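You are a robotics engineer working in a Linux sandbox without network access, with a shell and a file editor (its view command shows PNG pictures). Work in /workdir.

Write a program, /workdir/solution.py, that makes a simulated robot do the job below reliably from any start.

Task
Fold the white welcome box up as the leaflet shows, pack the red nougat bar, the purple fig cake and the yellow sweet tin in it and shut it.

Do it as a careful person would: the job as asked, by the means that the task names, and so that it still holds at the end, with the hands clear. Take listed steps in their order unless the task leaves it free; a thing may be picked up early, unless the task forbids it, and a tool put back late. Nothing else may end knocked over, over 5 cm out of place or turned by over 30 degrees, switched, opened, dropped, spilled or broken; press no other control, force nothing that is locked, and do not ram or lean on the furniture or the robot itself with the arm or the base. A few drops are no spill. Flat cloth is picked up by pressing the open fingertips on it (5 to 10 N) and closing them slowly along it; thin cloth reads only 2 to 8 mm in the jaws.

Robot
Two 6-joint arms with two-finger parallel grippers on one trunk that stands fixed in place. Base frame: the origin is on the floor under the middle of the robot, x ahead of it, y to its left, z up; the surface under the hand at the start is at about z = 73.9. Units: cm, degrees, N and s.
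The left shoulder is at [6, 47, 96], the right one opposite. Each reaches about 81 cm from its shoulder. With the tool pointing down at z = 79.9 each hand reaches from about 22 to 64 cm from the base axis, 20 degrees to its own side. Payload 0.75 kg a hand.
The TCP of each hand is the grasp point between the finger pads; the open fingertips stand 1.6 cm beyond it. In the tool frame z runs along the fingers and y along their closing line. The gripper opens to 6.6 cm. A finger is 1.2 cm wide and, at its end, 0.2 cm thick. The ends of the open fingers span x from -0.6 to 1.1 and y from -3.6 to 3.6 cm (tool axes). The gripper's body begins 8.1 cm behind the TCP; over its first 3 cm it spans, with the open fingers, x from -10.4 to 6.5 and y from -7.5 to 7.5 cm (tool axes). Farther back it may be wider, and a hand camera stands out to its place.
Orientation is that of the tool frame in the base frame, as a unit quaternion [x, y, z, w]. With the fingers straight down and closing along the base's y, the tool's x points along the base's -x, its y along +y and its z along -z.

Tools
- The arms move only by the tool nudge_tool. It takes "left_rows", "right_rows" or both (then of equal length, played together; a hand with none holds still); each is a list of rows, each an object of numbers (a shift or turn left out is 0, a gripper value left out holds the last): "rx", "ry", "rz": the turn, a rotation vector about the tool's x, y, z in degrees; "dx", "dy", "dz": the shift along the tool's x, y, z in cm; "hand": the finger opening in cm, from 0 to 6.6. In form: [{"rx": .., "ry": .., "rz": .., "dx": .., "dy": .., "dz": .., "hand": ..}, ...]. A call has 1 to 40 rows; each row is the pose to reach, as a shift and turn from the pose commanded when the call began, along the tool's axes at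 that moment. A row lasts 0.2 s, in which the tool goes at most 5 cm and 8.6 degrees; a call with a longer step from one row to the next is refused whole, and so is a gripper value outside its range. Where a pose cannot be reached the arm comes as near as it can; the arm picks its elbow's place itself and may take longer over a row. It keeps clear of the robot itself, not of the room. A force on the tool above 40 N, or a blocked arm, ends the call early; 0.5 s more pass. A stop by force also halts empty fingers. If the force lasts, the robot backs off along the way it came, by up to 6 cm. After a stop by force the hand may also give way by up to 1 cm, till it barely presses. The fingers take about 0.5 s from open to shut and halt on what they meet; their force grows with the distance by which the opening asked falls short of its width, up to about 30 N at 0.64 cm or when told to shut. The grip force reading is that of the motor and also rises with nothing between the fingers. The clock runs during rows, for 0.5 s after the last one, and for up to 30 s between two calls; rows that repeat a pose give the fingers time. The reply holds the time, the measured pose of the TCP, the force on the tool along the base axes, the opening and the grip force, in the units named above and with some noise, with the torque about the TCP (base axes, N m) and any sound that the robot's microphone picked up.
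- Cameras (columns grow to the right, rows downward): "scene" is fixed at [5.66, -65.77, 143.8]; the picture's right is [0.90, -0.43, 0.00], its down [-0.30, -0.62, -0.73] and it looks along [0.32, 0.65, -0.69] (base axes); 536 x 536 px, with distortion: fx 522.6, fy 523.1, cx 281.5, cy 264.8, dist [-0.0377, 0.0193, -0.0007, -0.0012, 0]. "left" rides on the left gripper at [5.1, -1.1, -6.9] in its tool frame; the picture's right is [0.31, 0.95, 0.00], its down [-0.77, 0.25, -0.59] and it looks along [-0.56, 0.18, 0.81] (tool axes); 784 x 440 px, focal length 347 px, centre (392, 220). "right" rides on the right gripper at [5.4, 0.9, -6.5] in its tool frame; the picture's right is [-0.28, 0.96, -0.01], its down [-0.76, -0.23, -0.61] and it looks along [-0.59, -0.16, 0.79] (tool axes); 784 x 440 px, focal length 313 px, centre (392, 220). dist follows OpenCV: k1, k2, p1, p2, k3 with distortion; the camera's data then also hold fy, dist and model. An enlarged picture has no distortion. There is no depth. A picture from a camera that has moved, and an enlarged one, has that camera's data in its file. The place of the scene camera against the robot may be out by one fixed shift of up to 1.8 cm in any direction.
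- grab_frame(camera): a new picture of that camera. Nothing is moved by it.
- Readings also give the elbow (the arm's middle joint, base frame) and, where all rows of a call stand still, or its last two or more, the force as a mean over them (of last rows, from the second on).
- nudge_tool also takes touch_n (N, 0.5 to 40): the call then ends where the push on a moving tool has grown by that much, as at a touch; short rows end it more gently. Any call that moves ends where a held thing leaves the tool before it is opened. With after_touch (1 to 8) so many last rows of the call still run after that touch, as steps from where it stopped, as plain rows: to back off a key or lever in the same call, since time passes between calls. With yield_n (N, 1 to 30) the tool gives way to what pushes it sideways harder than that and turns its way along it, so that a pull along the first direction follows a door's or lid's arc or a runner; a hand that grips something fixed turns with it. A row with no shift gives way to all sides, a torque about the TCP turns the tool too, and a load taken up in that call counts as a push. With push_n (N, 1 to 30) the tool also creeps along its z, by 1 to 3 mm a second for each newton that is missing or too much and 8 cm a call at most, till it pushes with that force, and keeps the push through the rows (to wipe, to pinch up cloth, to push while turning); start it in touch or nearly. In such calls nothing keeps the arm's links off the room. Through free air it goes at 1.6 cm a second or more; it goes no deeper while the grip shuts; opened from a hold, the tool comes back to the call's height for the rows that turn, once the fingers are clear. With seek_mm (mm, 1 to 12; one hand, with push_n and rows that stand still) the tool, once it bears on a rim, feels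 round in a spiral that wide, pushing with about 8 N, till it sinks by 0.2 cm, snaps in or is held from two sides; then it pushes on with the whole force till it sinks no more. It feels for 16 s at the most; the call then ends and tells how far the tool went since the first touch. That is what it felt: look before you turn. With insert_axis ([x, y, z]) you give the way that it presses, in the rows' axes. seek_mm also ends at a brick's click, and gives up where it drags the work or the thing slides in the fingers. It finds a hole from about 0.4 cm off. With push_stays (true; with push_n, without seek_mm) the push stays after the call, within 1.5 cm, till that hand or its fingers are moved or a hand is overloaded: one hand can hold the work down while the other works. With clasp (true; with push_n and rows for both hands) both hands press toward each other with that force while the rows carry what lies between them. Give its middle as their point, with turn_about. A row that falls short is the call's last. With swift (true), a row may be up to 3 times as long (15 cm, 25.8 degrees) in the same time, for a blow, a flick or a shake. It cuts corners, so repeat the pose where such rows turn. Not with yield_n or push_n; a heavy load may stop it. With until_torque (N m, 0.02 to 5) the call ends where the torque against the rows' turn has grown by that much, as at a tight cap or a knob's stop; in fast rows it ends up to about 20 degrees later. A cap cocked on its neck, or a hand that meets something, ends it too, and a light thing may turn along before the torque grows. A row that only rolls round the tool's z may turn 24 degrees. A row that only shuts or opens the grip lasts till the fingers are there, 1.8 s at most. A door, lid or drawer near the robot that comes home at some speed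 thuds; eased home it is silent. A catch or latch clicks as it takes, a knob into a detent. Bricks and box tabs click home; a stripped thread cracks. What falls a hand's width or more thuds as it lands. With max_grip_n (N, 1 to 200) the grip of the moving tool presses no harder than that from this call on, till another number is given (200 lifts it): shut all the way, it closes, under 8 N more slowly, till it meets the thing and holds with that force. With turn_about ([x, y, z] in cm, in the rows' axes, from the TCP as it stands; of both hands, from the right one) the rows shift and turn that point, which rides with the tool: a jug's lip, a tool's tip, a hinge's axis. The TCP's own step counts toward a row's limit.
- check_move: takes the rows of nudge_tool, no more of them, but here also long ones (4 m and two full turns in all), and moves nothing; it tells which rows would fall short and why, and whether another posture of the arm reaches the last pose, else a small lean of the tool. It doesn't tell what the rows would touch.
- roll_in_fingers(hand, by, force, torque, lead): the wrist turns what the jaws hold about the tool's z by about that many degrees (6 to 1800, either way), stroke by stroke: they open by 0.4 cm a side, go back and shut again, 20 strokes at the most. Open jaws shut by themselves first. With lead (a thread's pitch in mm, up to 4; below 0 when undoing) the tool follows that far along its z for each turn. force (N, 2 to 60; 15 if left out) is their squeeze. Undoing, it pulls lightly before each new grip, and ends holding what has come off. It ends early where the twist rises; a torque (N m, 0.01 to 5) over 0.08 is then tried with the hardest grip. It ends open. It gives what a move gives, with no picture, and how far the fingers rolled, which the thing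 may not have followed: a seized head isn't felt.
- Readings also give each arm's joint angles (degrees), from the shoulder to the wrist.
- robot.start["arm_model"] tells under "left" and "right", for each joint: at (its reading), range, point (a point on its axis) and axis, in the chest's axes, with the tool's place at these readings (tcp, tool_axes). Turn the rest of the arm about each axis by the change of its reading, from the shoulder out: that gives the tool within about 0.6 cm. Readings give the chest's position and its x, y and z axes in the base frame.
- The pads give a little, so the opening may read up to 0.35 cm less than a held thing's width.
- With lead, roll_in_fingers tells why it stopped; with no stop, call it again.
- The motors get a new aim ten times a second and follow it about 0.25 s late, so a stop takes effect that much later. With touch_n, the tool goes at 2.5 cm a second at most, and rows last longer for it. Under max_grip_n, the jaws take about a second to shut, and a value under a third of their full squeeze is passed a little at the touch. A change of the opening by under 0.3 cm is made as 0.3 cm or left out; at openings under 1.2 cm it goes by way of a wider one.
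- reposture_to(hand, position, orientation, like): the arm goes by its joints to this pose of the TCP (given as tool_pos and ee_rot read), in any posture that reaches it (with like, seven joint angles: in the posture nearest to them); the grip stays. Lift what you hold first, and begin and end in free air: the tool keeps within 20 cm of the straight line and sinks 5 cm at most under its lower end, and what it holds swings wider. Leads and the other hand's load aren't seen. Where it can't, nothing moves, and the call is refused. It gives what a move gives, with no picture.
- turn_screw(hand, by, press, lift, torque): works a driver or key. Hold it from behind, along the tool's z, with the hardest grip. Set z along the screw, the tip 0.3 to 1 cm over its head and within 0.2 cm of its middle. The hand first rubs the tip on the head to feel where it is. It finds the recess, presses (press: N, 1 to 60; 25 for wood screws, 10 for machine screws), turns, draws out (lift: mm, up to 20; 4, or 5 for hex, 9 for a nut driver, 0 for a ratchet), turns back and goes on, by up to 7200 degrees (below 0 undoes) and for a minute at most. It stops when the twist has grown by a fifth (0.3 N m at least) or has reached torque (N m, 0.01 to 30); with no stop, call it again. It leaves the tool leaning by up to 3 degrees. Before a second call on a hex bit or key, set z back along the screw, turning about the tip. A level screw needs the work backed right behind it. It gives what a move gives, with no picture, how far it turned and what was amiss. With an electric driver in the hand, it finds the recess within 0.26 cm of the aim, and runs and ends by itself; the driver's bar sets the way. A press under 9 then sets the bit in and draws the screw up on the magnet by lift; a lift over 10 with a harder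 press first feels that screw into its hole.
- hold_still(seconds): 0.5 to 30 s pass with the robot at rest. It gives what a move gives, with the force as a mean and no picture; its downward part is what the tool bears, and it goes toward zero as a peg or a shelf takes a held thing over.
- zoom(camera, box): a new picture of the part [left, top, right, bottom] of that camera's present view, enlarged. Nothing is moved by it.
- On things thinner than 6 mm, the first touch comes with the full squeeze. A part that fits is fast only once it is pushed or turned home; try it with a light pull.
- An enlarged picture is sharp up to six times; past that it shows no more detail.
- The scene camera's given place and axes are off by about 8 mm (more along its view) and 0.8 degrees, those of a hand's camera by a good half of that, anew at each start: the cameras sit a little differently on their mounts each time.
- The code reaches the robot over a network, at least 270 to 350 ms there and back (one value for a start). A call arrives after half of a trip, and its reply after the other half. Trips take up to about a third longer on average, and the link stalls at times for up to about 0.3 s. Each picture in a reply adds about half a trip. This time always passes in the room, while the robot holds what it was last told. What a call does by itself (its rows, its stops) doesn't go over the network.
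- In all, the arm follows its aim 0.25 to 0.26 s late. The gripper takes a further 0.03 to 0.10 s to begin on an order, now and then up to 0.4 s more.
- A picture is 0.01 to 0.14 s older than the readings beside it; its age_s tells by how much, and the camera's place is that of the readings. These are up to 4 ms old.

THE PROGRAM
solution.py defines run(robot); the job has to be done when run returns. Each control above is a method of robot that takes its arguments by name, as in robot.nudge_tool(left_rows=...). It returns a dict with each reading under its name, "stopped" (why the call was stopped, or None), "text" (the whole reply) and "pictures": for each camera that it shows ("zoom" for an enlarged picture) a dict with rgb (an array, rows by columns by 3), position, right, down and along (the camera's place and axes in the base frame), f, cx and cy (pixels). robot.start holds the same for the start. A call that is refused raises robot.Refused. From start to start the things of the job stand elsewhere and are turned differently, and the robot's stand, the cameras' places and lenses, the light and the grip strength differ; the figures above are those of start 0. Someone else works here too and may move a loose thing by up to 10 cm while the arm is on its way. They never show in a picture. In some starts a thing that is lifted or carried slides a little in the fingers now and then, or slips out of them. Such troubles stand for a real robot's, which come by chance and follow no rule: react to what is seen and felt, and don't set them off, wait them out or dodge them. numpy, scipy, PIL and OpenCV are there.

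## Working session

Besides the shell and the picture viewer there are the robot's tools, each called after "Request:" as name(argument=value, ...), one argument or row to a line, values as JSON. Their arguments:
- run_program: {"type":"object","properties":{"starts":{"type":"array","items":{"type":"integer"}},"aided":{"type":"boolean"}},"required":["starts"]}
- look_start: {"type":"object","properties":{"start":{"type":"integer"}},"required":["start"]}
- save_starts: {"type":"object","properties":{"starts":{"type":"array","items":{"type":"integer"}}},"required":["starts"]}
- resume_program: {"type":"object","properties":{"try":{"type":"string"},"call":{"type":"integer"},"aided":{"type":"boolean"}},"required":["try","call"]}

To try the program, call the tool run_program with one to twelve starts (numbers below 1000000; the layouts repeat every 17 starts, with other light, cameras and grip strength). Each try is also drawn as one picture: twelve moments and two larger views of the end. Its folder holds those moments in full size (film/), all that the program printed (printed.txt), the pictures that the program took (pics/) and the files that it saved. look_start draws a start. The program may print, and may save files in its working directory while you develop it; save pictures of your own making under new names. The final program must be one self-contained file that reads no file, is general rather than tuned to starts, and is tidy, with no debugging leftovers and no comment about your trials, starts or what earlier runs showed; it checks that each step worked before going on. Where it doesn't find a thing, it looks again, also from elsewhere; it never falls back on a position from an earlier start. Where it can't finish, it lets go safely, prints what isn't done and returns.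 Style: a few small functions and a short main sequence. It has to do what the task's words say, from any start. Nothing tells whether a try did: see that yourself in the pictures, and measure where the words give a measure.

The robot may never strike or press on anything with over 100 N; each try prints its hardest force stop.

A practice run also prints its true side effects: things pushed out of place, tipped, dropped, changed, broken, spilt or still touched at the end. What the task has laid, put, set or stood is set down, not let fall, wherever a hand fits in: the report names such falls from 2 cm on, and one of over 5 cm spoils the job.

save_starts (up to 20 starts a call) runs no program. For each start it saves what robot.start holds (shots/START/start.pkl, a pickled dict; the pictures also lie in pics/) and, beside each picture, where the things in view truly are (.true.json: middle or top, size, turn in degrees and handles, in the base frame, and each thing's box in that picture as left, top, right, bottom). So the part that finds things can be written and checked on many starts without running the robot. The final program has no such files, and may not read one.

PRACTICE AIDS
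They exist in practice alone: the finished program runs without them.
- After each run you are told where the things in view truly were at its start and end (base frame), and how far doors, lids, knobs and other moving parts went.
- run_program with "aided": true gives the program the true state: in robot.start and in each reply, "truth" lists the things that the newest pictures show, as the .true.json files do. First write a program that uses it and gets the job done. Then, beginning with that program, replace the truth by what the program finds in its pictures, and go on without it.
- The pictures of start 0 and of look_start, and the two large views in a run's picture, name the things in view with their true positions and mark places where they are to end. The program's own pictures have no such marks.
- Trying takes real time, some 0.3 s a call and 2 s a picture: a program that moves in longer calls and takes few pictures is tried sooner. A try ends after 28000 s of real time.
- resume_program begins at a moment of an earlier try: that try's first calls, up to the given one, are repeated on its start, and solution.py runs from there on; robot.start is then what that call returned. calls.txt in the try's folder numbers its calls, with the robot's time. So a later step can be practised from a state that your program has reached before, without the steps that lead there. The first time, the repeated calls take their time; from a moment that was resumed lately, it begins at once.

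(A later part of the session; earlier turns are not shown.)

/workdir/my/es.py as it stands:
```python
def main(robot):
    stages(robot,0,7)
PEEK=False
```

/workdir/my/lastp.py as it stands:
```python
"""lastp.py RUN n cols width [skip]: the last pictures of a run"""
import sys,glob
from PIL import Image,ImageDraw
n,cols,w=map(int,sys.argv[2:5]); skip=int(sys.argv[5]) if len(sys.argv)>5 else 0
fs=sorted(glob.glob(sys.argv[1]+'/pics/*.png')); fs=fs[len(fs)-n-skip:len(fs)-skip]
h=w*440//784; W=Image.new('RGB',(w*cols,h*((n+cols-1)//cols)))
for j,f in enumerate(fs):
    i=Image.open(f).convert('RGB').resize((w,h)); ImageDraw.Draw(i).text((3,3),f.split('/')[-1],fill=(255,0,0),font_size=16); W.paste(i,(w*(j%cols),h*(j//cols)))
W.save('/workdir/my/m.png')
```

```bash
cd /workdir && sed -n 270,525p src/f_fold.py; cat src/g_sweets.py
```

```text
    repeat(rig, stroke, tucked, 4, 'an ear does not stay in')


def fold_ears(rig, box):
    for name, x, y in (('back ear-', 37, -13), ('front ear-', 37, -13), ('back ear+', 33.5, -9), ('front ear+', 33.5, -9)):
        fold_ear(rig, box, name, x, y)


def on_inner_wall(box, front, over, x, force, backed=True):
    """Key frame of the left hand with one fingertip on the inner wall and, if backed, the other behind the front wall."""
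    def panel(front):
        top = min(0.8 * over, 84)
        return inv(box.T) @ box.panel('inner', {'front': front, 'top': top, 'inner': over - top})

    point, tilt = [x, np.interp(over, [120, 160], [17.6, 19]), -0.2], min(35, 0.8 * (160 - over)) if backed else 45
    behind = np.interp(over, [65, 100], [11.5, 9])      # that finger stays clear until it is well below the wall's top
    width = backed * min((behind - apply(panel(90), point)[1]) / cos(tilt), OPEN)
    R = aim([0, -sin(tilt), -cos(tilt)], [-1, 0, 0])
    push = box.T[:3, :3] @ rot(x=min(front + over, 180)) @ UP
    return Key(box.T @ pose(R, apply(panel(front), point) + R[:, 1] * width / 2), width, force * push)


def raise_front(rig, box):
    """One hand lifts the box by a side; a finger of the other gets under the front wall, raises it and bends its top over."""
    C, R = box.crease('front', -5), rot(y=45) @ aim(-UP, [0, 1, 0])

    def under(a, radius=8.8):
        return C @ pose(R, rot(y=-a) @ [radius, 0, 0])

    steps = [(a, 0, 2) for a in (35, 50, 65, 80, 90)] + [(90, a, 5) for a in range(15, 76, 15)] + [(90, 45, 0), (65, 35, 0), (35, 25, 0)]
    keys = [on_inner_wall(box, front, over, -5, force, False) for front, over, force in steps]
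    rig.travel('left', [under(2.5, 13), under(3), keys[9].T], 0, box.level(9))
    hold = take_side(rig, box, 'right', -1, 0.25, 2)
    rig.move(speed=1, right=shifted(hold, 4.5 * UP))
    rig.move(speed=1, left=[under(3, 9.7), under(15, 9), under(25)], right=[shifted(hold, 4.5 * UP)] * 2 + [hold])
    rig.move(speed=1.2, left=keys, right=[Key(hold, push=key.push * [-1, -1, 0] - 5 * UP) for key in keys])
    leave_side(rig, box, 'right')


def hold_sides(rig, box):
    """Lay the right fingers across the back ears and draw them down and together, which sets both sides upright."""
    y = -2.6 - 2 * cos(box.folds['back ear+']) - 2 * cos(box.folds['back ear-'])
    closing = np.interp(min(box.folds['side+'], box.folds['side-']), [72, 79], [3.6, 2.6])
    keys = [Key(box.T @ pose(aim([0, cos(40), -sin(40)], UP), [0, y + t * (-2.1 - y), 4.4 - 1.2 * t]),
                OPEN - closing * t, -(3 + 15 * t) * UP) for t in np.linspace(0, 1, 10)]
    rig.travel('right', [shifted(keys[0].T, UP)], OPEN, box.level(9))
    rig.move(speed=0.3, right=keys)
    return keys[::-2]


def straighten_back_ears(rig, box):
    start, end = (box.T @ pose(aim([0, 0.2, -1], UP), [0, y, 1.3]) for y in (-13, -8.6))
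    rig.travel('right', [start, end], OPEN, box.level(7))
    rig.move(speed=1, right=[end, end, start])


def press_tabs(rig, box, x=-1, meanwhile=None):
    """Press on the top of the front wall with the right hand; the left keeps away unless it has something to do meanwhile."""
    T = box.T @ pose(aim([0.25, 0.1, -1], [-0.3, 1, 0]), [x, 8.1, 5.4])
    above, aside = shifted(T, UP), shifted(T, [0, -12, 2])
    if not meanwhile:
        withdraw(rig, box, 'left', 32)
    rig.travel('right', [aside, T], 0, box.level(7))
    rig.move(speed=0.3, rest=3, right=[Key(above, speed=2)] + [Key(T, push=-force * UP) for force in range(0, 29, 2)])
    st(rig, box, 'press')  # DEV
    if meanwhile:
        meanwhile()
        st(rig, box, 'let go')  # DEV
    rig.move(right=[Key(T, push=-12 * UP), T, above, aside])


def roll_front(rig, box):
    """Take the inner wall over the ears and down, squeeze the double wall shut and press its tabs into their slots."""
    def over(a):                                # the front wall must not bear on the ears while the inner one passes them
        return np.interp(a, [45, 80, 125, 160], [88, 85, 85, 89]), a, 5, min(3, (180 - a) / 20)

    def astride(y, z, grip, tilt=0):
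        return Key(box.T @ pose(aim([0, -sin(tilt), -cos(tilt)], [-1, 0, 0]), [5, y, z]), grip)

    def work_tabs_in():
        for _ in range(3):
            if rig.clicks == clicks:
                rig.move(left=[astride(8.3, 0.7, 1.4)] * 5 + [astride(8.3, 0.7, 0)] * 7)
                st(rig, box, 'work')  # DEV
        rig.move(rest=5, options={'max_grip_n': 200}, left=astride(8.2, 1, 3))

    hook, clicks = max(box.folds['top'] + box.folds['inner'], 29), rig.clicks
    if hook < 70:                               # the front wall is raised by its hook, else from behind
        steps = np.linspace([box.folds['front'] - 10, hook - 5, 5, 0], over(1.35 * hook), 5)
        keys = [on_inner_wall(box, *step) for step in [*steps, *map(over, np.linspace(1.35 * hook, 105, 8))]]
        keys.insert(0, Key(shifted(keys[0].T, [0, 2.5, 0]), keys[0].grip))
    else:
        keys = [astride(11, 4.7, OPEN, 35), astride(6, 5, OPEN, 35), on_inner_wall(box, 90, 105, 5, 0)]
    letting_go = hold_sides(rig, box)
    rig.travel('left', [key.T for key in keys[::3]] + [astride(8, 1, 0).T], keys[0].grip, box.level(12))
    rig.move(speed=1, left=keys)
    st(rig, box, 'roll')  # DEV
    rig.move(right=letting_go)                  # the sides must give, for the inner wall to pass between them
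    st(rig, box, 'roll')  # DEV
    rig.move(speed=1, left=[on_inner_wall(box, *over(a)) for a in range(110, 161, 5)])
    st(rig, box, 'rolled')  # DEV
    if rig.arms['left'].lag[2] > 1.2:
        raise Stopped('the inner wall is caught')
    for _ in range(6):                          # rocking the hand walks the tabs along the floor
        rig.move(rest=3, left=[astride(8.3, 0.7, 0, tilt) for tilt in (-3, -3, 1, 6, 11, 11, 5, 0)])
        st(rig, box, 'squeeze')  # DEV
        if rig.arms['left'].width < 1:
            break
    rig.move(options={'max_grip_n': 8}, left=astride(8.3, 0.7, 0))
    press_tabs(rig, box, -6, work_tabs_in)
    straighten_back_ears(rig, box)
    rig.move(left=astride(8.2, 8, 3))


ROLLED = dict.fromkeys(['front', 'top', 'inner', 'side+', 'side-', 'front ear+', 'front ear-'], 90)


def fold_front(rig, box):
    """Raise the front wall, roll the inner wall over the ears and press on it until its tabs have clicked."""
    clicks, flat = rig.clicks, {name: box.folds[name] for name in ROLLED}
    sprung = [{**flat, 'front': front, 'top': 0.6 * hook, 'inner': 0.4 * hook}
              for front in range(0, 66, 4) for hook in (range(26, 111, 12) if front > 35 else [0])]

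    def locked():
        look(rig, box, HANDS, sprung + [ROLLED], angles('back ear+', 60, 100), angles('back ear-', 60, 100))
        return box.folds['front'] > 80 and rig.clicks > clicks

    def stroke():
        if box.folds['top'] + box.folds['inner'] < 45:
            place(rig, box, 36, -11)
            raise_front(rig, box)
            look(rig, box, HANDS, sprung)
        if box.folds['front'] > 80:
            press_tabs(rig, box)
        elif box.folds['front'] > 35:
            place(rig, box, 36.5, -4)
            roll_front(rig, box)

    repeat(rig, stroke, locked, 7, 'the front wall does not lock')
    press_tabs(rig, box)
    box.folds.update(ROLLED)
    look(rig, box, HANDS)


def crease_lid_panel(rig, box, name, top, wanted):
    """Fold a wing or the flap in while the lid lies on the table and the left hand holds the box."""
    x, *crease = {'wing+': (32, -23, 4.43, -1), 'wing-': (40.5, -23, 4.43, 1), 'flap': (36, 0, 4.27, -1)}[name]

    def stroke():
        held = take_front(rig, box, x, -5)
        rig.move(speed=1, left=[held(8), held(0)])      # off the table, the box settles in the grip
        look(rig, box, ['right'])
        if box.folds[name] < 29:
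            prise(rig, box, name, *crease, held=held)
            look(rig, box, ['right'], angles(name, 0, 54))
        if box.folds[name] >= 29:
            overfold(rig, box, name, *crease, top, 45 if top < 150 else 33)
        leave_front(rig)

    def folded():
        look(rig, box, HANDS, angles(name, 0, min(0.62 * top, 99)))
        return box.folds[name] >= wanted

    repeat(rig, stroke, folded, 6, 'the wings and the flap are not all folded in')


def crease_lid(rig, box):
    for name, top, wanted in (('wing+', 140, 65), ('flap', 106, 42), ('wing-', 130, 65), ('wing-', 176, 90), ('wing+', 176, 90)):
        crease_lid_panel(rig, box, name, top, wanted)


def behind_lid(box, a, beyond=0.):
    """Key frame of the right hand with its fingertips on the outside of the lid, which has been turned by an angle."""
    back, along = min(0.72 * a, 90), np.interp(a, [70, 125], [13, 10.5]) + beyond
    point = apply(box.panel('lid', {'back': back, 'lid': a - back}), [0, -13.75 - along, -0.5])
    return Key(pose(box.T[:3, :3] @ aim([0, np.interp(a, [50, 100], [1, 1.6]), -1], UP), point), OPEN)


RAISED = [{'back': back, 'lid': lid} for back in range(0, 52, 3) for lid in range(0, back + 4, 3)]
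AJAR = [{'back': back, 'lid': lid} for back in range(48, 89, 5) for lid in range(20, back, 5)]


def raise_lid(rig, box):
    """Tip the box sideways so that the right hand gets under the lid, and bend the back wall and the lid up."""
    def stroke():
        take_front(rig, box, 37, -1)
        leave_front(rig)
        look(rig, box, HANDS)
        T, edge = take_side(rig, box, 'left', -1, 0.65, 0.9), box.T @ pose(p=[8.3, 0, 0])
        tipped = edge @ pose(rot(y=20)) @ inv(edge) @ T
        rig.travel('right', [behind_lid(box, 4, 8).T] + [behind_lid(box, a).T for a in (5, 60, 115)], OPEN, box.level(8))
        rig.move(speed=1, left=tipped)
        rig.move(speed=1, right=[behind_lid(box, 4, 2), behind_lid(box, 16)],
                 left=[tipped, Key(shifted(T, -0.4 * UP), 0, -15 * UP)])
        rig.move(right=[behind_lid(box, a) for a in range(25, 116, 15)])
        log('lid up', peek(rig, 'left', 'back', 'lid'))  # DEV
        rig.move(right=[behind_lid(box, a) for a in range(100, 24, -15)] + [behind_lid(box, 25, 12)])
        leave_side(rig, box, 'left')

    def raised():
        look(rig, box, HANDS, RAISED)
        return box.folds['back'] + box.folds['lid'] > 27

    repeat(rig, stroke, raised, 3, 'the back wall and the lid are not raised')


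def over_flap(box, lid, flap, down=0., inward=0.):
    """Key frame of the left hand with one fingertip on the lid and the other on its flap."""
    folds = {'back': 90, 'lid': lid, 'flap': flap}
    a, b = apply(box.panel('lid', folds), [0, -26.7, -HALF]), apply(box.panel('flap', folds), [0, -33.25, -HALF])
    x, y = box.T[:3, 0], box.T[:3, 1]
    return Key(pose(aim(np.cross(b - a, x), -x), (a + b) / 2), norm(b - a) - inward / 15, -down * UP - inward * y)


def tuck_flap(rig, box):
    """The right hand backs the box while the left bends the flap in behind the front wall and presses the lid down."""
    backing = box.T @ pose(aim([0, 0.85, -1], UP), [0, -9.4, 3.6])
    on_top = box.T @ pose(aim([0, 0.08, -1], [-1, 0, 0]), [0, 6.8, 5.5])
    steps = ((69, 60, 3, 0), (69, 75, 3, 2), (70, 90, 3, 3), (71, 107, 3, 3), (78, 107, 4, 3))
    rig.travel('left', [over_flap(box, *a).T for a in ((60, 45), (69, 45), (78, 105), (90, 40))], OPEN, box.level(15))
    rig.move(speed=0.4, left=over_flap(box, 69, 48, 3))
    rig.move(right=[shifted(rig.arms['right'].target, [0, -2, 1.5]), shifted(backing, [0, -2, 4]),
                    shifted(backing, [0, -1.5, 0]), Key(backing, speed=0.5)])
    log('backed', peek(rig, 'left', 'back', 'lid', 'flap', 'wing+', 'wing-'))  # DEV
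    rig.move(speed=0.6, left=[over_flap(box, *step) for step in steps],
             right=[Key(backing, push=0.7 * step[3] * box.T[:3, 1]) for step in steps])
    log('tucked', peek(rig, 'left', 'back', 'lid', 'flap', 'wing+', 'wing-'))  # DEV
    rig.move(speed=0.5, right=backing,
             left=[over_flap(box, 79, 80, 4), over_flap(box, 83, 45, 6), Key(on_top, 5.4, -8 * UP), Key(on_top, 5.4, -14 * UP)])
    log('pressed', peek(rig, 'left', 'back', 'lid', 'flap', 'wing+', 'wing-'))  # DEV
    rig.move(speed=0.5, left=[on_top, shifted(on_top, 4 * UP)], right=shifted(backing, [0, -2, 2]))


def shut_lid(rig, box):
    """Bring the lid over, which slides its wings in between the sides, and tuck its flap in."""
    def stroke():
        start = box.folds['back'] + box.folds['lid'] - 12
        keys = [behind_lid(box, a) for a in np.linspace(start, max(start, 130), 8)]
        if start < 110:
            take_side(rig, box, 'left', 3, 0.85, 2.9)
        rig.travel('right', [behind_lid(box, start, 8 * (start < 70)).T] + [key.T for key in keys], OPEN, box.level(8))
        rig.move(right=keys)
        if start < 110:
            leave_side(rig, box, 'left', 12)
        rig.move(speed=1, right=[behind_lid(box, a) for a in (140, 150, 158)])
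        log('leaning', peek(rig, 'left', 'back', 'lid', 'flap', 'wing+', 'wing-'), (rig.arms['right'].tip_pose() - rig.arms['right'].target)[:3, 3])  # DEV
        if rig.arms['right'].lag[2] > 1.5:
            raise Stopped('the lid is caught')
        tuck_flap(rig, box)

    def shut():
        look(rig, box, HANDS, RAISED + AJAR + [{'back': 88, 'lid': 94, 'flap': 86}])
        return box.folds['back'] + box.folds['lid'] > 177

    look(rig, box, HANDS, RAISED)
    repeat(rig, stroke, shut, 3, 'the lid does not stay shut')


# ---------------------------------------------------------------- the sweets

class Sweet:
    """A thing to pack: its size, the bounds of its warmth and greenness, its place in the box and where it was seen."""

    def __init__(self, name, length, width, colour, berth):
        self.name, self.length, self.width, self.colour = name, length, width, colour
        self.berth, self.at = pose(rot(z=berth[2]), [*berth[:2], HALF]), None
        self.opening = min(width + 1.8, OPEN)
        self.turns = range(0, 360, 15 if length == width else 180)
        ring = [(cos(a), sin(a)) for a in self.turns] if length == width else list(product((-1, 1), (-1, 1)))
        self.corners = np.array([(x * length / 2, y * width / 2, z) for x, y in ring for z in (0, 1.95)])

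    @property
    def outline(self):
        return np.float32(apply(self.at, self.corners)[:, :2])

    def distance(self, T):
        """How far the sweet's outline is from that at another pose."""
        return norm(self.outline[:, None] - apply(T, self.corners)[:, :2], axis=2).min(1).max()

    def gap(self, T, opening):
        """How far the fingertips of a hand at some pose are from the sweet."""
        tips = apply(T, list(product((-0.6, 0.6), (-opening / 2, opening / 2), [0])))[:, :2]
        return -max(cv2.pointPolygonTest(cv2.convexHull(self.outline), tip.tolist(), True) for tip in tips)


SWEETS = [Sweet('red nougat bar', 11, 3.8, ((0.5, -3), (3, -0.1)), (0, -3.6, 0)),
          Sweet('purple fig cake', 7, 4.8, ((-3, -3), (0.45, -0.2)), (-2.9, 2.6, 90)),
          Sweet('yellow sweet tin', 5.4, 5.4, ((0.6, 0.15), (3, 3)), (3.3, 2.3, 0))]
LOOKOUTS = [((30, 38, 36), (37, 38)), ((30, 15, 36), (35, 12)), ((41, 21, 34), (55, 16)), ((42, 38, 36), (50, 38)),
            ((28, 26, 36), (30, 26)), ((26, 8, 28), (30, -2)), ((38, 14, 28), (50, 0))]
WORK_ZONE = 25                                  # the y up to which folding needs the table


def view_from(rig, hand, eye, target, z):
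    """A picture taken from a point above the table toward one on it."""
    arm = rig.arms[hand]
    camera = pose(aim(np.subtract([*target, 0], eye), [-1, 0, 0]) @ rot(z=90), eye + z * UP)
    rig.travel(hand, [camera @ inv(arm.mount) @ pose(p=arm.tip)], OPEN, z + 11)
    return rig.view(hand)


def look_for(rig, sweets, z, lookouts, at_least=1):
    """Look from one place after another until some sweets are found; returns the views."""
    missing, views = set(sweets), []
    for eye, target in lookouts:
        views.append(view_from(rig, 'left', eye, target, z))
        for sweet in SWEETS:
            T = find_sweet(views[-1], sweet, z)
            if T is not None:
                sweet.at = shifted(T, (z - T[2, 3]) * UP)
                missing.discard(sweet)
        if not missing and len(views) >= at_least:
            return views
    raise Failed('the ' + ' and the '.join(sweet.name for sweet in missing) + ' cannot be found')


def plan_grip(arm, sweet, goals):
    """The plainest poses of the hand in which to take a sweet clear of the others and to set it down at one of some goals."""
    def workable(poses):
        return [(T, q) for T in filter(clears_trunk, poses) for q, room in [arm.posture_for([shifted(T, 8 * UP), T])] if room > 8]

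    off_middle = (0, 0.9, -0.9, 1.8, -1.8) if sweet.length > sweet.width else [0]     # farther out it swings in the grip
    ways = product((0, 12, -12, 24, -24, 35, -35), (0, 10, -10), (0, 12, -12, 24, -24), off_middle, (0, 0.3, 0.6, 9))
    for lean, tilt, skew, along, crowding in sorted(ways, key=lambda way: np.abs(way) @ [1, 3, 1.5, 25, 100]):
        R = aim(-UP, [1, 0, 0]) @ rot(y=lean) @ rot(x=tilt)
        grip = pose(R, UP + R[:, 2] / R[2, 2] * (0.55 * abs(sin(lean)) + 2.8 * abs(sin(tilt)) - 0.55))
        takes = [sweet.at @ pose(rot(z=turn)) @ pose(rot(z=skew), [along, 0, 0]) @ grip for turn in sweet.turns]
        takes = workable(T for T in takes if all(other.gap(T, sweet.opening) > 1.1 - crowding for other in SWEETS if other is not sweet))
        puts = takes and workable(goal @ pose(rot(z=turn)) @ pose(p=[along, 0, 0]) @ grip for goal in goals for turn in (0, 180))
        if puts:
            log('~grip', sweet.name, lean, tilt, skew, along, crowding)  # DEV
            take, put = min(product(takes, puts), key=lambda pair: norm(pair[0][1] - pair[1][1]))
            return take[0], put[0]
    raise Failed(f'the {sweet.name} is out of reach')


def move_sweet(rig, sweet, goals):
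    """Take a sweet gently to one of some poses, unless it has moved, is missed or slips out."""
    arm, at, height = rig.arms['left'], sweet.at, sweet.at[2, 3] + 11
    take, put = plan_grip(arm, sweet, goals)
    rig.travel('left', [shifted(take, 5.5 * UP), take], OPEN, height)
    now = find_sweet(rig.view('left'), sweet, at[2, 3])
    log('take', sweet.name, at[:2, 3], now is not None and (now - at)[:3, 3], '->', put[:2, 3])  # DEV
    if now is None or sweet.distance(now) > 2.2:
        return
    take = shifted(take, np.clip((now - at)[:3, 3], [-3, -3, -0.25], [3, 3, 0.4]))
    rig.move(speed=1, left=[Key(shifted(take, 2.5 * UP), sweet.opening), take])
    rig.move(rest=8, options={'max_grip_n': 4.5}, left=Key(take, 0))
    log('gripped', arm.width, rig.reply['left_grip_force'], (arm.tip_pose() - take)[:3, 3])  # DEV
    rig.carrying = True
    goal = min(goals, key=lambda goal: abs(goal[:3, 0] @ put[:3, 1]))
    for T, end in ((shifted(put, 0.1 * UP), goal), (take, at)):     # if the way is barred, it goes back to where it was
        with suppress(Stopped):
            if abs(arm.width - sweet.width) < 0.7:
                rig.travel('left', [shifted(T, 2 * UP), T], 0, height)
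                rig.move(speed=0.6, left=T)
                sweet.at = end
            break
    rig.carrying, arm.grip, T = False, arm.width, arm.tip_pose()
    rig.move(options={'max_grip_n': 200}, left=[Key(T, arm.width + 0.9)] * 3 + [shifted(T, 6 * UP)])


def clear_table(rig, z):
    """Set those sweets aside that lie where the box is to be folded."""
    for _ in range(10):
        views = look_for(rig, SWEETS, z, LOOKOUTS, 3)
        in_the_way = [sweet for sweet in SWEETS if sweet.outline[:, 1].min() < WORK_ZONE - 1 or sweet.at[0, 3] < 26]
        if not in_the_way:
            return
        sweet, (grid, room) = in_the_way[0], bare_table(views, z)
        room = np.minimum(np.minimum(room, grid[..., 1] - WORK_ZONE), sweet.length / 3 + 3.3)
        merit = (room - 0.02 * norm(grid[..., :2] - [33, 30], axis=2)) * (abs(grid[..., 0] - 41) < 13)
        spot = grid[np.unravel_index(merit.argmax(), merit.shape)]
        try:
            move_sweet(rig, sweet, [pose(rot(z=turn), spot) for turn in range(0, 180, 30)])
        except Stopped:
            let_go(rig)
    raise Failed('the sweets cannot be set aside')


def pack_sweet(rig, box, sweet):
    over_box, z = [((box.T[0, 3] - 4, box.T[1, 3] + 7, 24), box.T[:2, 3] + [4, 0])], box.level(-HALF)

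    def stroke():
        look(rig, box, ['left'])
        move_sweet(rig, sweet, [box.T @ sweet.berth])

    def packed():
        look_for(rig, [sweet], z, over_box + LOOKOUTS)
        log('packed', sweet.name, round(sweet.distance(box.T @ sweet.berth), 2))  # DEV
        return sweet.distance(box.T @ sweet.berth) < 1.3

    look_for(rig, [sweet], z, LOOKOUTS + over_box)
    repeat(rig, stroke, packed, 8, f'the {sweet.name} is not in its place in the box')


def pack(rig, box):
    for sweet in SWEETS:
        pack_sweet(rig, box, sweet)
```

```bash
cd /workdir && ls runs/079_start310/pics | tail -12; ls runs/079_start310/film; python3 my/lastp.py runs/079_start310 6 2 780; cat my/dev.py; cat my/st.sh; cat my/build.py
```

```text
227_right.json
227_right.png
236_right.json
236_right.png
243_right.json
243_right.png
245_right.json
245_right.png
247_right.json
247_right.png
249_right.json
249_right.png
00_0s.png
01_24s.png
02_53s.png
03_80s.png
04_109s.png
05_139s.png
06_168s.png
07_217s.png
08_272s.png
09_338s.png
10_423s.png
11_503s.png
# ---- development harness
import sys, pickle, base64, time, zlib, traceback
np.set_printoptions(precision=2,suppress=True,linewidth=220)
TRUE_NAMES={'front wall':'front','wall top':'top','inner wall':'inner','back wall':'back','lid':'lid','lid flap':'flap','left side':'side+','right side':'side-','left front ear':'front ear+','right front ear':'front ear-','left back ear':'back ear+','right back ear':'back ear-','left lid wing':'wing+','right lid wing':'wing-'}
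def log(*a):
    with open('log.txt','a') as f: print(*a,file=f)
class Spy:
    def __init__(s,robot,n=0): s._r=robot; s.n=n; s.start=robot.start; s.Refused=robot.Refused; s.truth=robot.start.get('truth'); s.scene=robot.start.get('pictures',{}).get('scene'); s.t=0
    def __getattr__(s,k):
        def f(**kw):
            r=getattr(s._r,k)(**kw); s.n+=1; s.truth=r.get('truth',s.truth); s.t=r.get('time',s.t)
            for x in r.get('truth') or []:
                if x['name'] in ('tennis ball','blue trinket dish','box leaflet'):
                    c,n=THINGS.get(x['name'],(x['centre'],0))
                    if norm(np.subtract(c,x['centre']))>.25: log('   !! MOVED',x['name'],n,c,s.n,x['centre'])
                    THINGS[x['name']]=x['centre'],s.n
            if k=='nudge_tool':
                fr=sys._getframe(1); names=[]
                while fr:
                    if fr.f_code.co_name not in ('play','send','move','stroke','repeat'): names.append('%s:%d'%(fr.f_code.co_name,fr.f_lineno-fr.f_code.co_firstlineno))
                    fr=fr.f_back
                with open('forces.txt','a') as o: print(s.n,'<'.join(names[:2]),*r['left_contact_force'],*r['right_contact_force'],file=o)
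            for l in r['text'].split('\n'):
                if any(w in l for w in ('sound','heard','click','thud','stopped')): log('   !!',s.n,l[:200])
            return r
        return f
def truth(quiet=False):
    if not SPY.truth: return {}
    t={x['name'][18:]:x for x in SPY.truth if x['name'].startswith('white')}; b=t.get('',{})
    f={TRUE_NAMES[n]:x['now'] for n,x in t.items() if n in TRUE_NAMES}
    if not quiet: log('   TRUTH #%d %.0fs'%(SPY.n,SPY.t),b.get('centre'),wrap(b.get('yaw',180)-180),b.get('tilt'),' '.join('%s=%.0f'%(n.replace(' ear','E'),f[n]) for n in NAMES if abs(f.get(n,0))>0.9))
    return f
def show(rig,B=np.eye(4),hands=HANDS):
    for h in hands:
        a=rig.arms[h]; T=inv(B)@a.tip_pose(); log('  ',h[0],'tip',T[:3,3],'err',(T-inv(B)@a.tip_pose(a.goal))[:3,3],'F',rig.reply[h+'_contact_force'],'w',a.width,'q',np.round(a.q).astype(int))
def zoom(p,half=16):
    c=SPY.scene; d=np.asarray(p)-c['position']; z=d@c['along']
    u=c['cx']+c['f']*(d@c['right'])/z; v=c['cy']+c['f']*(d@c['down'])/z; k=c['f']*half/z
    return SPY.zoom(camera='scene',box=[int(max(0,u-k)),int(max(0,v-k)),int(min(536,u+k)),int(min(536,v+k))])
class _P(pickle.Pickler):
    def persistent_id(s,o):
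        if o is SPY: return 'SPY'
        if isinstance(o,type) and globals().get(o.__name__) is o and o.__module__==Rig.__module__: return o.__name__
class _U(pickle.Unpickler):
    def persistent_load(s,k): return globals()[k]
def checkpoint(name,state):
    with open(f'ck_{name}.pkl','wb') as f: _P(f).dump((SPY.n,{k:v for k,v in SPY.scene.items() if k!='rgb'},state))
    log('CHECKPOINT',name,'call',SPY.n,'time',SPY.t)
def restore():
    import io
    S=SPY.start
    def miss(c):
        A=c[2][0].arms
        if 'left_tool_pos' in S: return sum(norm(a.tool[:3,3]-S[h+'_tool_pos']) for h,a in A.items())
        return sum(norm(A[h].tool@A[h].mount-camera_pose(p)) for h,p in S['pictures'].items() if h in A)
    SPY.n,SPY.scene,state=min((_U(io.BytesIO(zlib.decompress(base64.b64decode(c)))).load() for c in CK),key=miss); log('restored',SPY.n); return state
def run(robot):
    global SPY
    SPY=Spy(robot)
    try: main(SPY)
    except Exception: log(traceback.format_exc()[-900:])
def keep(hand,picture,T):
    with open('views.txt','a') as f: print(SPY.n,hand,picture['f'],*picture['position'],*T[:3].ravel(),file=f)
DRY=False; PEEK=True; THINGS={}
def things():
    return {x['name']:x for x in SPY.truth or []}
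def peek(rig,hand,*names):
    if DRY or not SPY.truth or not PEEK: return ''
    rig.view(hand); t=truth(1)
    return ' '.join('%s=%.0f'%(n.replace(' ear','E'),t[n]) for n in names if n in t)
def seen(box,share,loose):
    t=truth(1); b=things().get('white welcome box'); f=sys._getframe(1).f_locals
    if not f['far']:
        with open('tracks.pkl','ab') as o: pickle.dump((SPY.n,len(f['views']),f['before'],f['groups'],t,b),o)
    log('  see #%d %.2f'%(SPY.n,share),box.T[:2,3],'%.1f'%rotvec(box.T)[2],'err %s'%np.round(box.T[:2,3]-b['centre'][:2],1) if b else '',
        ' '.join('%s=%.0f%s'%(n.replace(' ear','E'),box.folds[n],'/%.0f'%t[n] if n in t and abs(t[n]-box.folds[n])>2 else '') for n in box.folds if n in loose or abs(t.get(n,box.folds[n])-box.folds[n])>6))
def residuals(sv):
    for h,arm in sv.rig.arms.items():
        r=[]
        for a,q,place,camera,_ in sv.views:
            if a is arm and place==len(sv.places)-1:
                A=sv.blank@camera@inv(arm.mount)@pose(p=arm.tip); B=arm.tip_pose(q); r.append([*(A-B)[:3,3],norm(rotvec(inv(A)@B))])
        if r: log('resid',h,len(r),np.sqrt(np.mean(np.square(r),0)),arm.errors[:6])
def stages(robot,first,last):
    if first==0: rig=Rig(robot); box=get_ready(rig); checkpoint(0,(rig,box)); first=1
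    else: rig,box=restore()
    for i in range(first,last+1):
        STEPS[i-1][1](rig,box); checkpoint(i,(rig,box))
def servo(a):
    if not DRY:
        with open('servo.txt','a') as f: print(SPY.n,int(a.name=='right'),*np.round(np.r_[a.goal,a.q-a.goal,a.direction,(a.tip_pose()-a.target)[:3,3]],3),file=f)
def rejoin(robot,rig,n,hands=HANDS):
    """take up the arms' state after a resume at call n"""
    SPY.n=n; rig.read({'stopped':None,**robot.start})
    for h in hands:
        a=rig.arms[h]; a.grip=a.width; a.anchored=False; rig.anchor({a:a.aim_at(a.q,np.zeros(3))})
def st(rig,box,tag='',names=('front','top','inner','side+','side-','front ear+','front ear-','back ear+','back ear-'),hand='left'):
    if DRY: return
    o=[]
    for h,a in rig.arms.items(): o+=[h[0],(inv(box.T)@(a.tip_pose()-a.target))[:3,3],np.round(rig.reply[h+'_contact_force']).astype(int),a.width]
    p=peek(rig,hand,*names); b=things().get('white welcome box',{})
    log(tag,p,b.get('centre'),wrap(b.get('yaw',180)-180),*o)
#!/bin/bash
# st.sh FIRST LAST [RUNDIR..] : dev build running stages FIRST..LAST (resume from one of the RUNDIRs' checkpoints)
cd /workdir; printf "def main(robot):\n    stages(robot,$1,$2)\n$EXTRA\n" > my/es.py; k=$(($1-1)); shift 2; cks=
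for d in "$@"; do cks="$cks runs/$d/ck_$k.pkl"; echo $d $(grep "CHECKPOINT $k" runs/$d/log.txt); done
python3 my/build.py my/es.py $cks
"""build.py EXP.py [CHECKPOINT.pkl]: development build.  build.py final: the tidy program."""
import sys,glob,base64,zlib
src=''.join(open(f).read() for f in sorted(glob.glob('/workdir/src/*.py')))
if sys.argv[1]=='final':
    src=''.join(l for l in src.splitlines(True) if not l.rstrip().endswith('# DEV')).rstrip()+'\n'
else:
    src=src.replace('def run(robot)','def real_run(robot)')+open('/workdir/my/dev.py').read()+open(sys.argv[1]).read()
    if len(sys.argv)>2: src+='\nCK=%r\n'%[base64.b64encode(zlib.compress(open(f,'rb').read())) for f in sys.argv[2:]]
compile(src,'solution.py','exec')
open('/workdir/solution.py','w').write(src)
```

View /workdir/my/m.png

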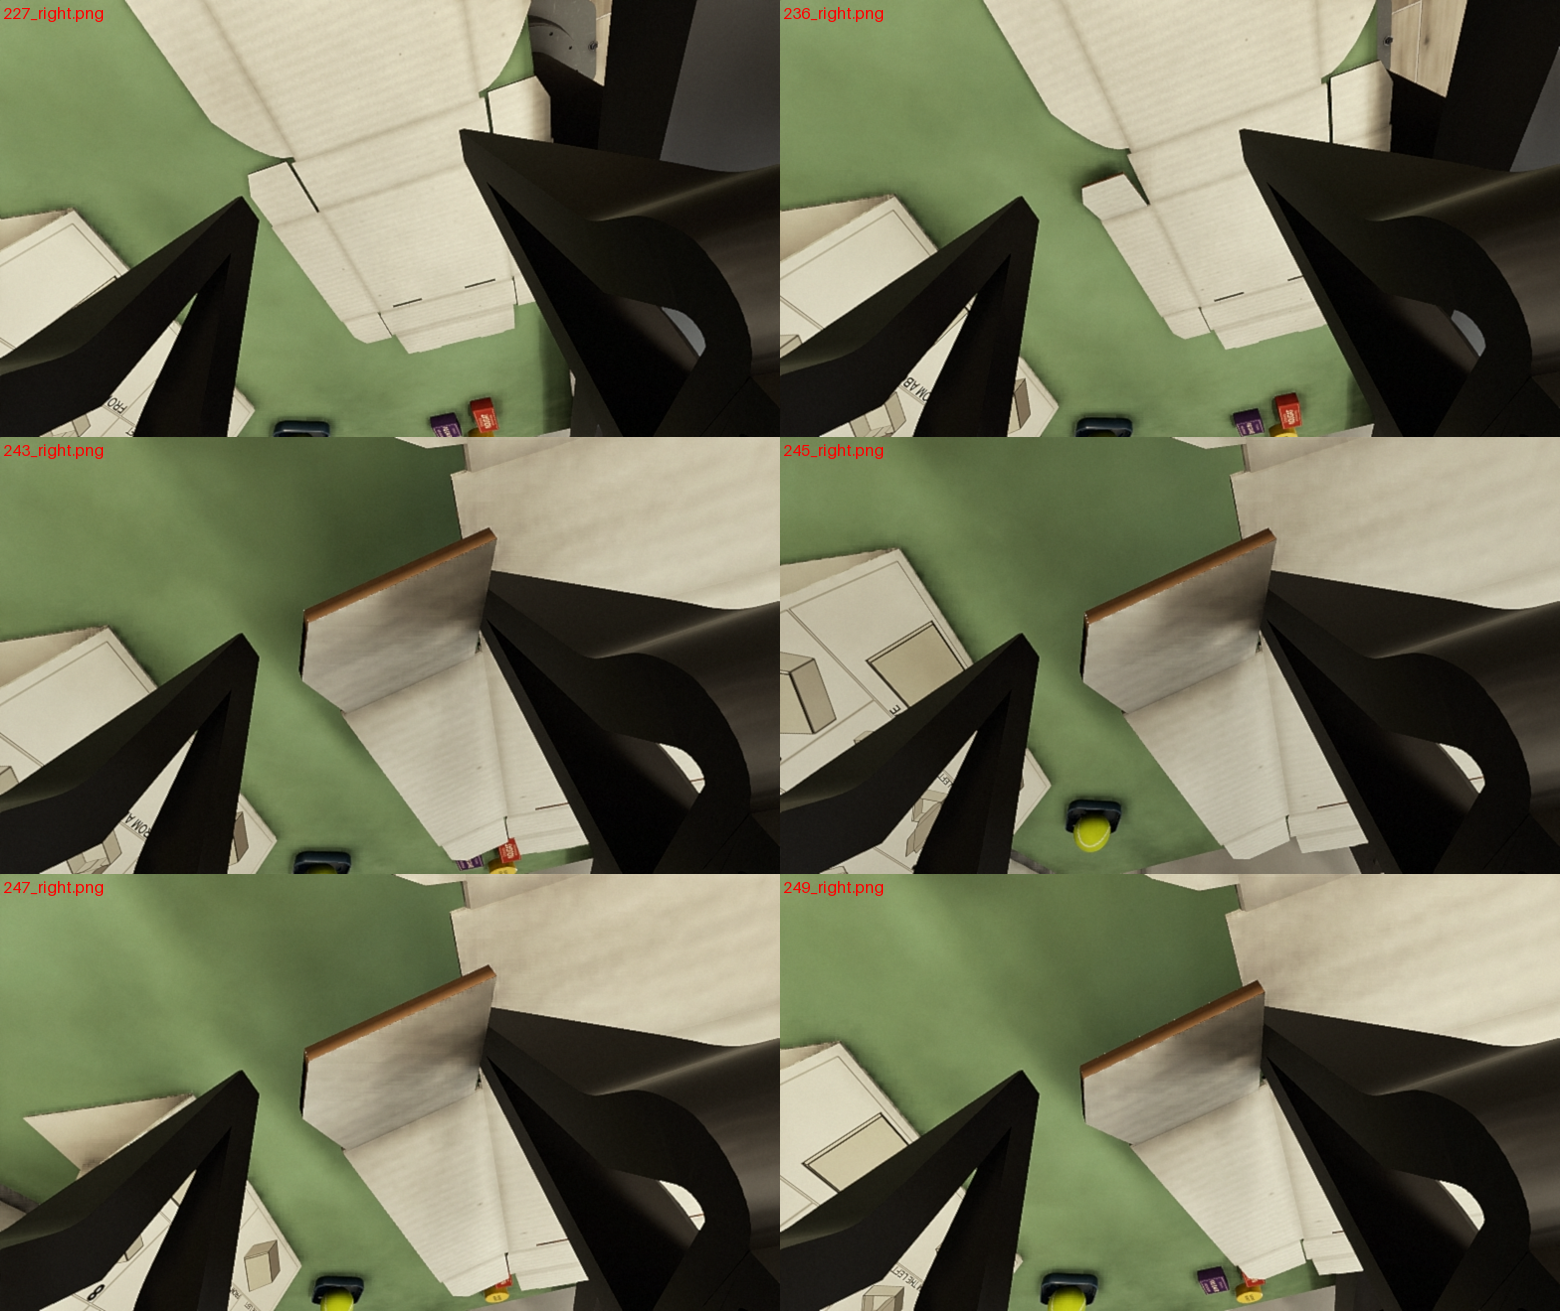

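```bash
cd /workdir && sed -n 160,200p runs/079_start310/calls.txt; ls runs/079_start310; ls runs/079_start310/pics | tail -24; cat src/d_see.py
```

```text
160 355.8 s grab_frame
161 360.1 s nudge_tool
162 360.5 s grab_frame
163 365.0 s nudge_tool
164 365.4 s grab_frame
165 369.9 s nudge_tool
166 372.9 s nudge_tool
167 376.4 s nudge_tool
168 379.7 s nudge_tool
169 381.2 s nudge_tool
170 381.6 s grab_frame
171 387.4 s nudge_tool
172 387.9 s grab_frame
173 393.0 s nudge_tool
174 396.1 s nudge_tool
175 400.4 s nudge_tool
176 402.5 s nudge_tool
177 404.2 s nudge_tool
178 409.2 s nudge_tool
179 412.9 s nudge_tool
180 415.1 s nudge_tool
181 416.3 s nudge_tool
182 418.0 s nudge_tool
183 421.1 s nudge_tool
184 423.2 s nudge_tool
185 425.3 s nudge_tool
186 426.8 s nudge_tool
187 429.9 s nudge_tool
188 430.2 s grab_frame
189 434.9 s nudge_tool
190 437.2 s nudge_tool
191 439.5 s nudge_tool
192 444.1 s nudge_tool
193 449.8 s nudge_tool
194 453.9 s nudge_tool
195 455.6 s nudge_tool
196 455.9 s grab_frame
197 460.0 s nudge_tool
198 462.2 s nudge_tool
199 467.9 s nudge_tool
200 475.0 s nudge_tool
calls.txt
film
film.png
pics
printed.txt
solution.py
193_left.json
193_left.png
195_left.json
195_left.png
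198_left.json
198_left.png
200_left.json
200_left.png
207_left.json
207_left.png
209_left.json
209_left.png
227_right.json
227_right.png
236_right.json
236_right.png
243_right.json
243_right.png
245_right.json
245_right.png
247_right.json
247_right.png
249_right.json
249_right.png
# ---------------------------------------------------------------- seeing

def camera_pose(picture):
    U, _, V = np.linalg.svd(np.c_[picture['right'], picture['down'], picture['along']])
    return pose(U @ V, picture['position'])


def sample(image, pixels):
    return cv2.remap(image, np.float32(pixels - 0.5), None, cv2.INTER_LINEAR, borderMode=cv2.BORDER_REPLICATE)


class View:
    """A picture with the pose of its camera."""

    def __init__(self, picture, T):
        self.T, self.f, self.centre = T, picture['f'], np.array([picture['cx'], picture['cy']])
        self.rgb = cv2.GaussianBlur(np.float32(picture['rgb']), (0, 0), 0.7)
        self.size = np.array(self.rgb.shape[1::-1])
        r, g, b = np.moveaxis(np.log(self.rgb + 25), 2, 0)
        self.green = g - (r + b) / 2
        self.tint = np.dstack([r - b, self.green])
        self.white = (r + b) / 2 - np.clip(self.green, -0.15, 0.3)
        black = np.uint8((self.rgb.max(2) < 60) & (abs(self.green + 0.03) < 0.12))
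        self.robot = cv2.dilate(cv2.morphologyEx(black, cv2.MORPH_OPEN, np.ones((15, 15))), np.ones((7, 7))) > 0

    def project(self, points, T=None):
        d = apply(inv(self.T if T is None else T), points)
        return self.centre + self.f * d[..., :2] / np.maximum(d[..., 2:], 1e-3)

    def on_plane(self, pixels, z):
        rays = np.c_[(pixels - self.centre) / self.f, np.ones(len(pixels))] @ self.T[:3, :3].T
        return self.T[:3, 3] + rays * ((z - self.T[2, 3]) / np.minimum(rays[:, 2:], -0.05))

    def shows(self, pixels):
        """Whether pixels lie in the picture and off the robot's own black parts."""
        inside = (abs(pixels - self.size / 2) < self.size / 2 - 3).all(-1)
        u, v = np.moveaxis(np.where(inside[..., None], pixels, 0).astype(int), -1, 0)
        return inside & ~self.robot[v, u]

    def edge_pixels(self, frames, which, T=None):
        """Where edge points lie in the picture, and their outward normals there."""
        at, along, out = (self.project(edge_points(frames, which, 0.05 * d), T)
                          for d in (0, EDGE_TANGENT[which], EDGE_NORMAL[which]))
        normal = (along - at)[:, ::-1] * [1, -1]
        normal /= norm(normal, axis=1)[:, None] + 1e-9
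        return at, normal * np.sign(np.sum(normal * (out - at), 1))[:, None]

    def find_edges(self, pixels, normals, reach):
        """How far along each normal the white ends, and how clearly."""
        s = np.arange(-1.5 * reach - 1.5, 1.5 * reach + 1.6, 0.5)
        profile = sample(self.white, pixels[:, None] + normals[:, None] * s[:, None])
        drop, s = (profile[:, :-4] - profile[:, 4:]) / 2, s[3:-3]
        before, here, after = drop[:, :-2], drop[:, 1:-1], drop[:, 2:]
        peak = (here > before) & (here >= after)
        best = np.arange(len(pixels)), (np.minimum(here, 0.12) * peak * np.exp(-0.5 * (s / reach) ** 2)).argmax(1)
        fine = np.clip((before - after)[best] / ((before - 2 * here + after)[best] - 1e-9), -1, 1) / 4
        return s[best[1]] + fine, np.clip((here[best] - 0.025) / 0.04, 0, 1) * peak[best]

    def edge_maps(self, blur):
        """For 16 directions, how near each pixel is to an edge where the white ends in that direction."""
        smooth = cv2.GaussianBlur(self.white, (0, 0), 0.8)
        gx, gy = cv2.Sobel(smooth, -1, 1, 0) / 8, cv2.Sobel(smooth, -1, 0, 1) / 8
        slope = np.hypot(gx, gy) + 1e-6
        strength = np.clip((slope - 0.015) / 0.04, 0, 1) * ~self.robot
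        maps = [np.float32(strength * (gx * cos(a) + gy * sin(a) < -0.9 * slope)) for a in np.arange(16) * 22.5]
        return np.array([cv2.GaussianBlur(cv2.dilate(m, np.ones((2 * blur - 1,) * 2)), (0, 0), blur) for m in maps])

    def edge_match(self, maps, pixels, normals):
        shown = self.shows(pixels)
        u, v = np.moveaxis(np.where(shown[..., None], pixels, 0).astype(int), -1, 0)
        return maps[np.round(atan2(normals[..., 1], normals[..., 0]) / 22.5).astype(int) % 16, v, u] * shown, shown

    def silhouette(self, frames, without=()):
        """Where the box, bar some panels, covers the picture at a quarter of its size."""
        mask = np.zeros(self.size[::-1] // 4, np.uint8)
        for i, panel in enumerate(PANELS.values()):
            if i not in without:
                corners = self.project(apply(frames[i], [(*corner, 0) for corner in panel[3]]))
                cv2.fillPoly(mask, [np.int32(np.clip(2 * corners - 4, -1e5, 1e5))], 1, shift=3)
        return mask

    def card_map(self, silhouette):
        """1 where the picture has the colour found in a silhouette, -1 where it has another."""
        r, g, b = np.log(cv2.split(cv2.resize(self.rgb + 5, None, None, 0.25, 0.25, cv2.INTER_AREA)))
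        tint, free = np.dstack([(r - b) / 3, g - (r + b) / 2]), ~self.robot[2::4, 2::4]
        on, around = free & (silhouette > 0), free & (cv2.dilate(silhouette, np.ones((41, 41))) > silhouette)
        if not (on.any() and around.any()):
            return 0 * r
        unlike = norm(tint - np.median(tint[on], 0), axis=2)
        return np.clip(2.4 - 4 * unlike / max(np.percentile(unlike[around], 75), 0.1), -1, 1) * free


def fit_edges(views, model, x, spread, reaches=(12, 9, 7, 5, 4, 3, 2, 1.5, 1.5)):
    """Fit model(x) = (panel frames, camera poses) to the cut edges in the views, x being 0 +- spread beforehand.

    Returns x, its information matrix and the share of the edges in sight that fit."""
    prior = np.diag(1 / np.asarray(spread, float) ** 2)
    for reach in reaches:
        frames, cameras = model(x)
        nudged = [model(x + 0.01 * d) for d in np.eye(len(x))]
        J, found = [np.zeros((0, len(x)))], [np.zeros((2, 0))]
        for i, view in enumerate(views):
            which = edges_in_sight(frames, cameras[i][:3, 3])
            which = which[view.shows(view.project(edge_points(frames, which), cameras[i]))]
            if len(which):
                at, normal = view.edge_pixels(frames, which, cameras[i])
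                J.append(np.transpose([np.sum((view.project(edge_points(F, which), C[i]) - at) * normal, 1) / 0.01
                                       for F, C in nudged]))
                found.append(view.find_edges(at, normal, reach))
        J, (miss, clear) = np.vstack(J), np.hstack(found)
        step = np.zeros(len(x))
        for _ in range(5):
            weight = clear / (1 + ((miss - J @ step) * 2.5 / reach) ** 2) ** 2 / (reach / 2) ** 2
            information = J.T @ (J * weight[:, None])
            step = np.linalg.solve(information + prior, J.T @ (weight * miss) - prior @ x)
        x = x + step
    return x, information, np.sum((clear > 0.5) & (abs(miss - J @ step) < 1.3)) / max(len(miss), 200)


def find_blank(view, z):
    """Rough pose of the flat blank: its shape is matched to what is white, with green table around it."""
    grid = np.stack([*np.mgrid[-30:110:0.5, -85:75:0.5], np.full((280, 320), z)], -1)
    pixels = view.project(grid)
    known = view.shows(pixels) & (grid[..., 0] > 17) & (norm(grid[..., :2] - view.T[:2, 3], axis=2) < 60)
    lit = known & (sample(view.rgb.max(2), pixels) > 80)
    green = np.uint8(np.clip(500 * sample(view.green, pixels) + 100, 0, 255))
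    split = cv2.threshold(green[lit], 0, 255, cv2.THRESH_OTSU)[0]
    card = np.float32(lit * np.where(green > split, -1, 1))
    best = (-np.inf,)
    for turn in range(-180, 180, 3):
        shape = np.zeros((161, 161), np.float32)
        for panel in PANELS.values():
            corners = (np.array(panel[3]) @ rot(z=turn)[:2, :2].T)[:, ::-1] * 2 + 80
            cv2.fillPoly(shape, [np.int32(np.round(corners * 8))], 1, shift=3)
        shape = 3 * shape - 2 * cv2.dilate(shape, np.ones((11, 11)))
        _, score, _, (j, i) = cv2.minMaxLoc(cv2.matchTemplate(card, shape, cv2.TM_CCORR))
        best = max(best, (score, turn, i + 80, j + 80))
    return pose(rot(z=best[1]), grid[best[2:]])


def camera_over_blank(view, box):
    """The camera's pose in the flat blank's frame, its information matrix and the share of edge that fits."""
    flat, guess = panel_frames({}), inv(box) @ view.T
    which = edges_in_sight(flat, guess[:3, 3])[::2]
    at, normals = view.edge_pixels(flat, which, guess)
    near = (abs(at - view.size / 2) < view.size / 2 + 40).all(1)
    turns = np.mgrid[-6:6:17j, -6:6:17j, -6:6:7j].reshape(3, -1).T
    rays = apply(inv(guess), EDGE_POINT[which[near]]) @ Rotation.from_rotvec(np.radians(turns)).as_matrix()
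    score = view.edge_match(view.edge_maps(3), view.centre + view.f * rays[..., :2] / rays[..., 2:], normals[near])[0]
    x, information, share = fit_edges([view], lambda x: (flat, [guess @ twist(x)]),
                                      np.r_[turns[score.sum(1).argmax()], 0, 0, 0], [8, 8, 8, 4, 4, 4])
    return guess @ twist(x), information, share
```

```bash
cd /workdir && cat > solution.py <<'E'
def run(robot):
    s=robot.start
    print({k:v for k,v in s.items() if k.startswith('right') or k in('time','stopped')})
    r=robot.grab_frame(camera='right')
    print([(x['name'][18:],x.get('now'),x['centre']) for x in r.get('truth',[]) if 'left' in x['name'] or x['name'].endswith('box')])
E
```

```text
(no output)
```

Request:
resume_program(
  try="079_start310",
  call=199,
  aided=true,
)

```text
start 310: the program ran to its end; ended at 469 s after 1 calls; force stops 0; side effects: gift back is still touched; gift left back ear is still touched; picture: runs/080_start310/film.png
truly, at the start (base frame, cm): white welcome box middle [36.8, -10.9, 74.7], turned -161.0 degrees; red nougat bar middle [28.2, 13.5, 75.5], turned -113.0 degrees; white welcome box inside top [36.8, -11.1, 74.9], turned -161.0 degrees; purple fig cake middle [42.7, 16.3, 75.6], turned 82.0 degrees; yellow sweet tin middle [43.0, 25.1, 75.6], turned -114.0 degrees; white welcome box inner wall middle [31.3, 5.1, 74.7], turned to -0.0 degrees (shut 90.0, open 0.0); white welcome box left front ear middle [43.2, 3.2, 74.7], turned to -0.0 degrees (shut 90.0, open 0.0); white welcome box wall top middle [32.2, 2.4, 74.7], turned to -0.0 degrees (shut 90.0, open 0.0); white welcome box front wall middle [33.1, -0.3, 74.7], turned to -0.0 degrees (shut 90.0, open 0.0);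 white welcome box right side middle [26.6, -14.4, 74.7], turned to -0.0 degrees (shut 90.0, open 0.0); white welcome box right front ear middle [23.0, -3.8, 74.7], turned to -0.0 degrees (shut 90.0, open 0.0); tennis ball middle [66.3, 24.0, 78.3], turned 59.0 degrees; white welcome box right back ear middle [30.2, -25.0, 74.7], turned to 0.0 degrees (shut 90.0, open 0.0); white welcome box back wall middle [40.4, -21.6, 74.7], turned to -0.0 degrees (shut 90.0, open 0.0); white welcome box left side middle [46.9, -7.5, 74.7], turned to -0.0 degrees (shut 90.0, open 0.0); blue trinket dish middle [66.3, 24.0, 75.6], turned -121.0 degrees
truly, at the end (base frame, cm): white welcome box middle [32.5, -13.4, 75.7], turned -179.0 degrees; purple fig cake middle [40.5, 33.0, 75.6], turned 90.0 degrees; yellow sweet tin middle [34.9, 42.2, 75.6], turned -88.0 degrees; white welcome box left back ear middle [41.1, -23.9, 77.6], turned to 39.7 degrees (shut 90.0, open 0.0); white welcome box back wall middle [32.8, -24.5, 74.7], turned to 6.6 degrees (shut 90.0, open 0.0); white welcome box left side middle [42.3, -13.3, 77.7], turned to 50.1 degrees (shut 90.0, open 0.0); white welcome box left lid wing middle [42.7, -35.3, 74.7], turned to 0.1 degrees (shut 90.0, open 0.0); white welcome box lid middle [33.0, -35.2, 74.7], turned to -0.0 degrees (shut 90.0, open 0.0); white welcome box right back ear middle [22.1, -24.7, 74.8], turned to 6.2 degrees (shut 90.0, open 0.0); white welcome box right lid wing middle [23.4, -35.8, 74.7], turned to 0.2 degrees (shut 90.0, open 0.0); white welcome box left front ear middle [42.0, -2.2, 79.0], turned to 0.1 degrees (shut 90.0, open 0.0); white welcome box right side middle [21.8, -13.6, 75.7], turned to 0.1 degrees (shut 90.0, open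 0.0); white welcome box lid flap middle [33.3, -45.4, 74.7], turned to 0.0 degrees (shut 90.0, open 0.0); white welcome box front wall middle [32.2, -2.2, 77.0], turned to 0.3 degrees (shut 90.0, open 0.0); white welcome box wall top middle [32.1, 0.7, 77.4], turned to 0.2 degrees (shut 90.0, open 0.0); white welcome box inner wall middle [32.1, 3.5, 77.8], turned to 0.3 degrees (shut 90.0, open 0.0)
truly, parts that move: white welcome box inner wall turns from 90 (shut) to 0 (open) degrees: -0 at the start, -0 to 0.3 on the way, 0.3 at the end; white welcome box left front ear turns from 90 (shut) to 0 (open) degrees: -0 at the start, -0 to 0.1 on the way, 0.1 at the end; white welcome box wall top turns from 90 (shut) to 0 (open) degrees: -0 at the start, -0.1 to 0.2 on the way, 0.2 at the end; white welcome box front wall turns from 90 (shut) to 0 (open) degrees: -0 at the start, -0 to 0.4 on the way, 0.3 at the end; white welcome box right side turns from 90 (shut) to 0 (open) degrees: -0 at the start, -0 to 0.1 on the way, 0.1 at the end; white welcome box right front ear turns from 90 (shut) to 0 (open) degrees: -0 at the start, -0 to -0 on the way, 0 at the end; white welcome box right back ear turns from 90 (shut) to 0 (open) degrees: 0 at the start, 0 to 6.2 on the way, 6.2 at the end; white welcome box back wall turns from 90 (shut) to 0 (open) degrees: -0 at the start, -0.2 to 6.6 on the way, 6.6 at the end
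{'stopped': None, 'time': 467.9, 'right_tool_pos': [39.96, -22.59, 77.57], 'right_ee_rot': [0.66, -0.625, 0.275, -0.314], 'right_contact_force': [11.8, 3.6, 16.1], 'right_torque': [0.07, 0.18, -0.03], 'right_grip_width': 4.56, 'right_grip_force': 6.0, 'right_joint angles': [50.7, 30.0, 0.0, 131.4, -118.7, 38.0, 70.3], 'right_elbow': [18.81, -31.39, 119.0], "right joints allow a turn about the tool's z of": [100.0, -240.0]}
[('', None, [32.5, -13.4, 75.7]), ('left back ear', 39.7, [41.1, -23.9, 77.6]), ('left side', 50.1, [42.3, -13.3, 77.7]), ('left lid wing', 0.1, [42.7, -35.3, 74.7]), ('left front ear', 0.1, [42.0, -2.2, 79.0])]
```

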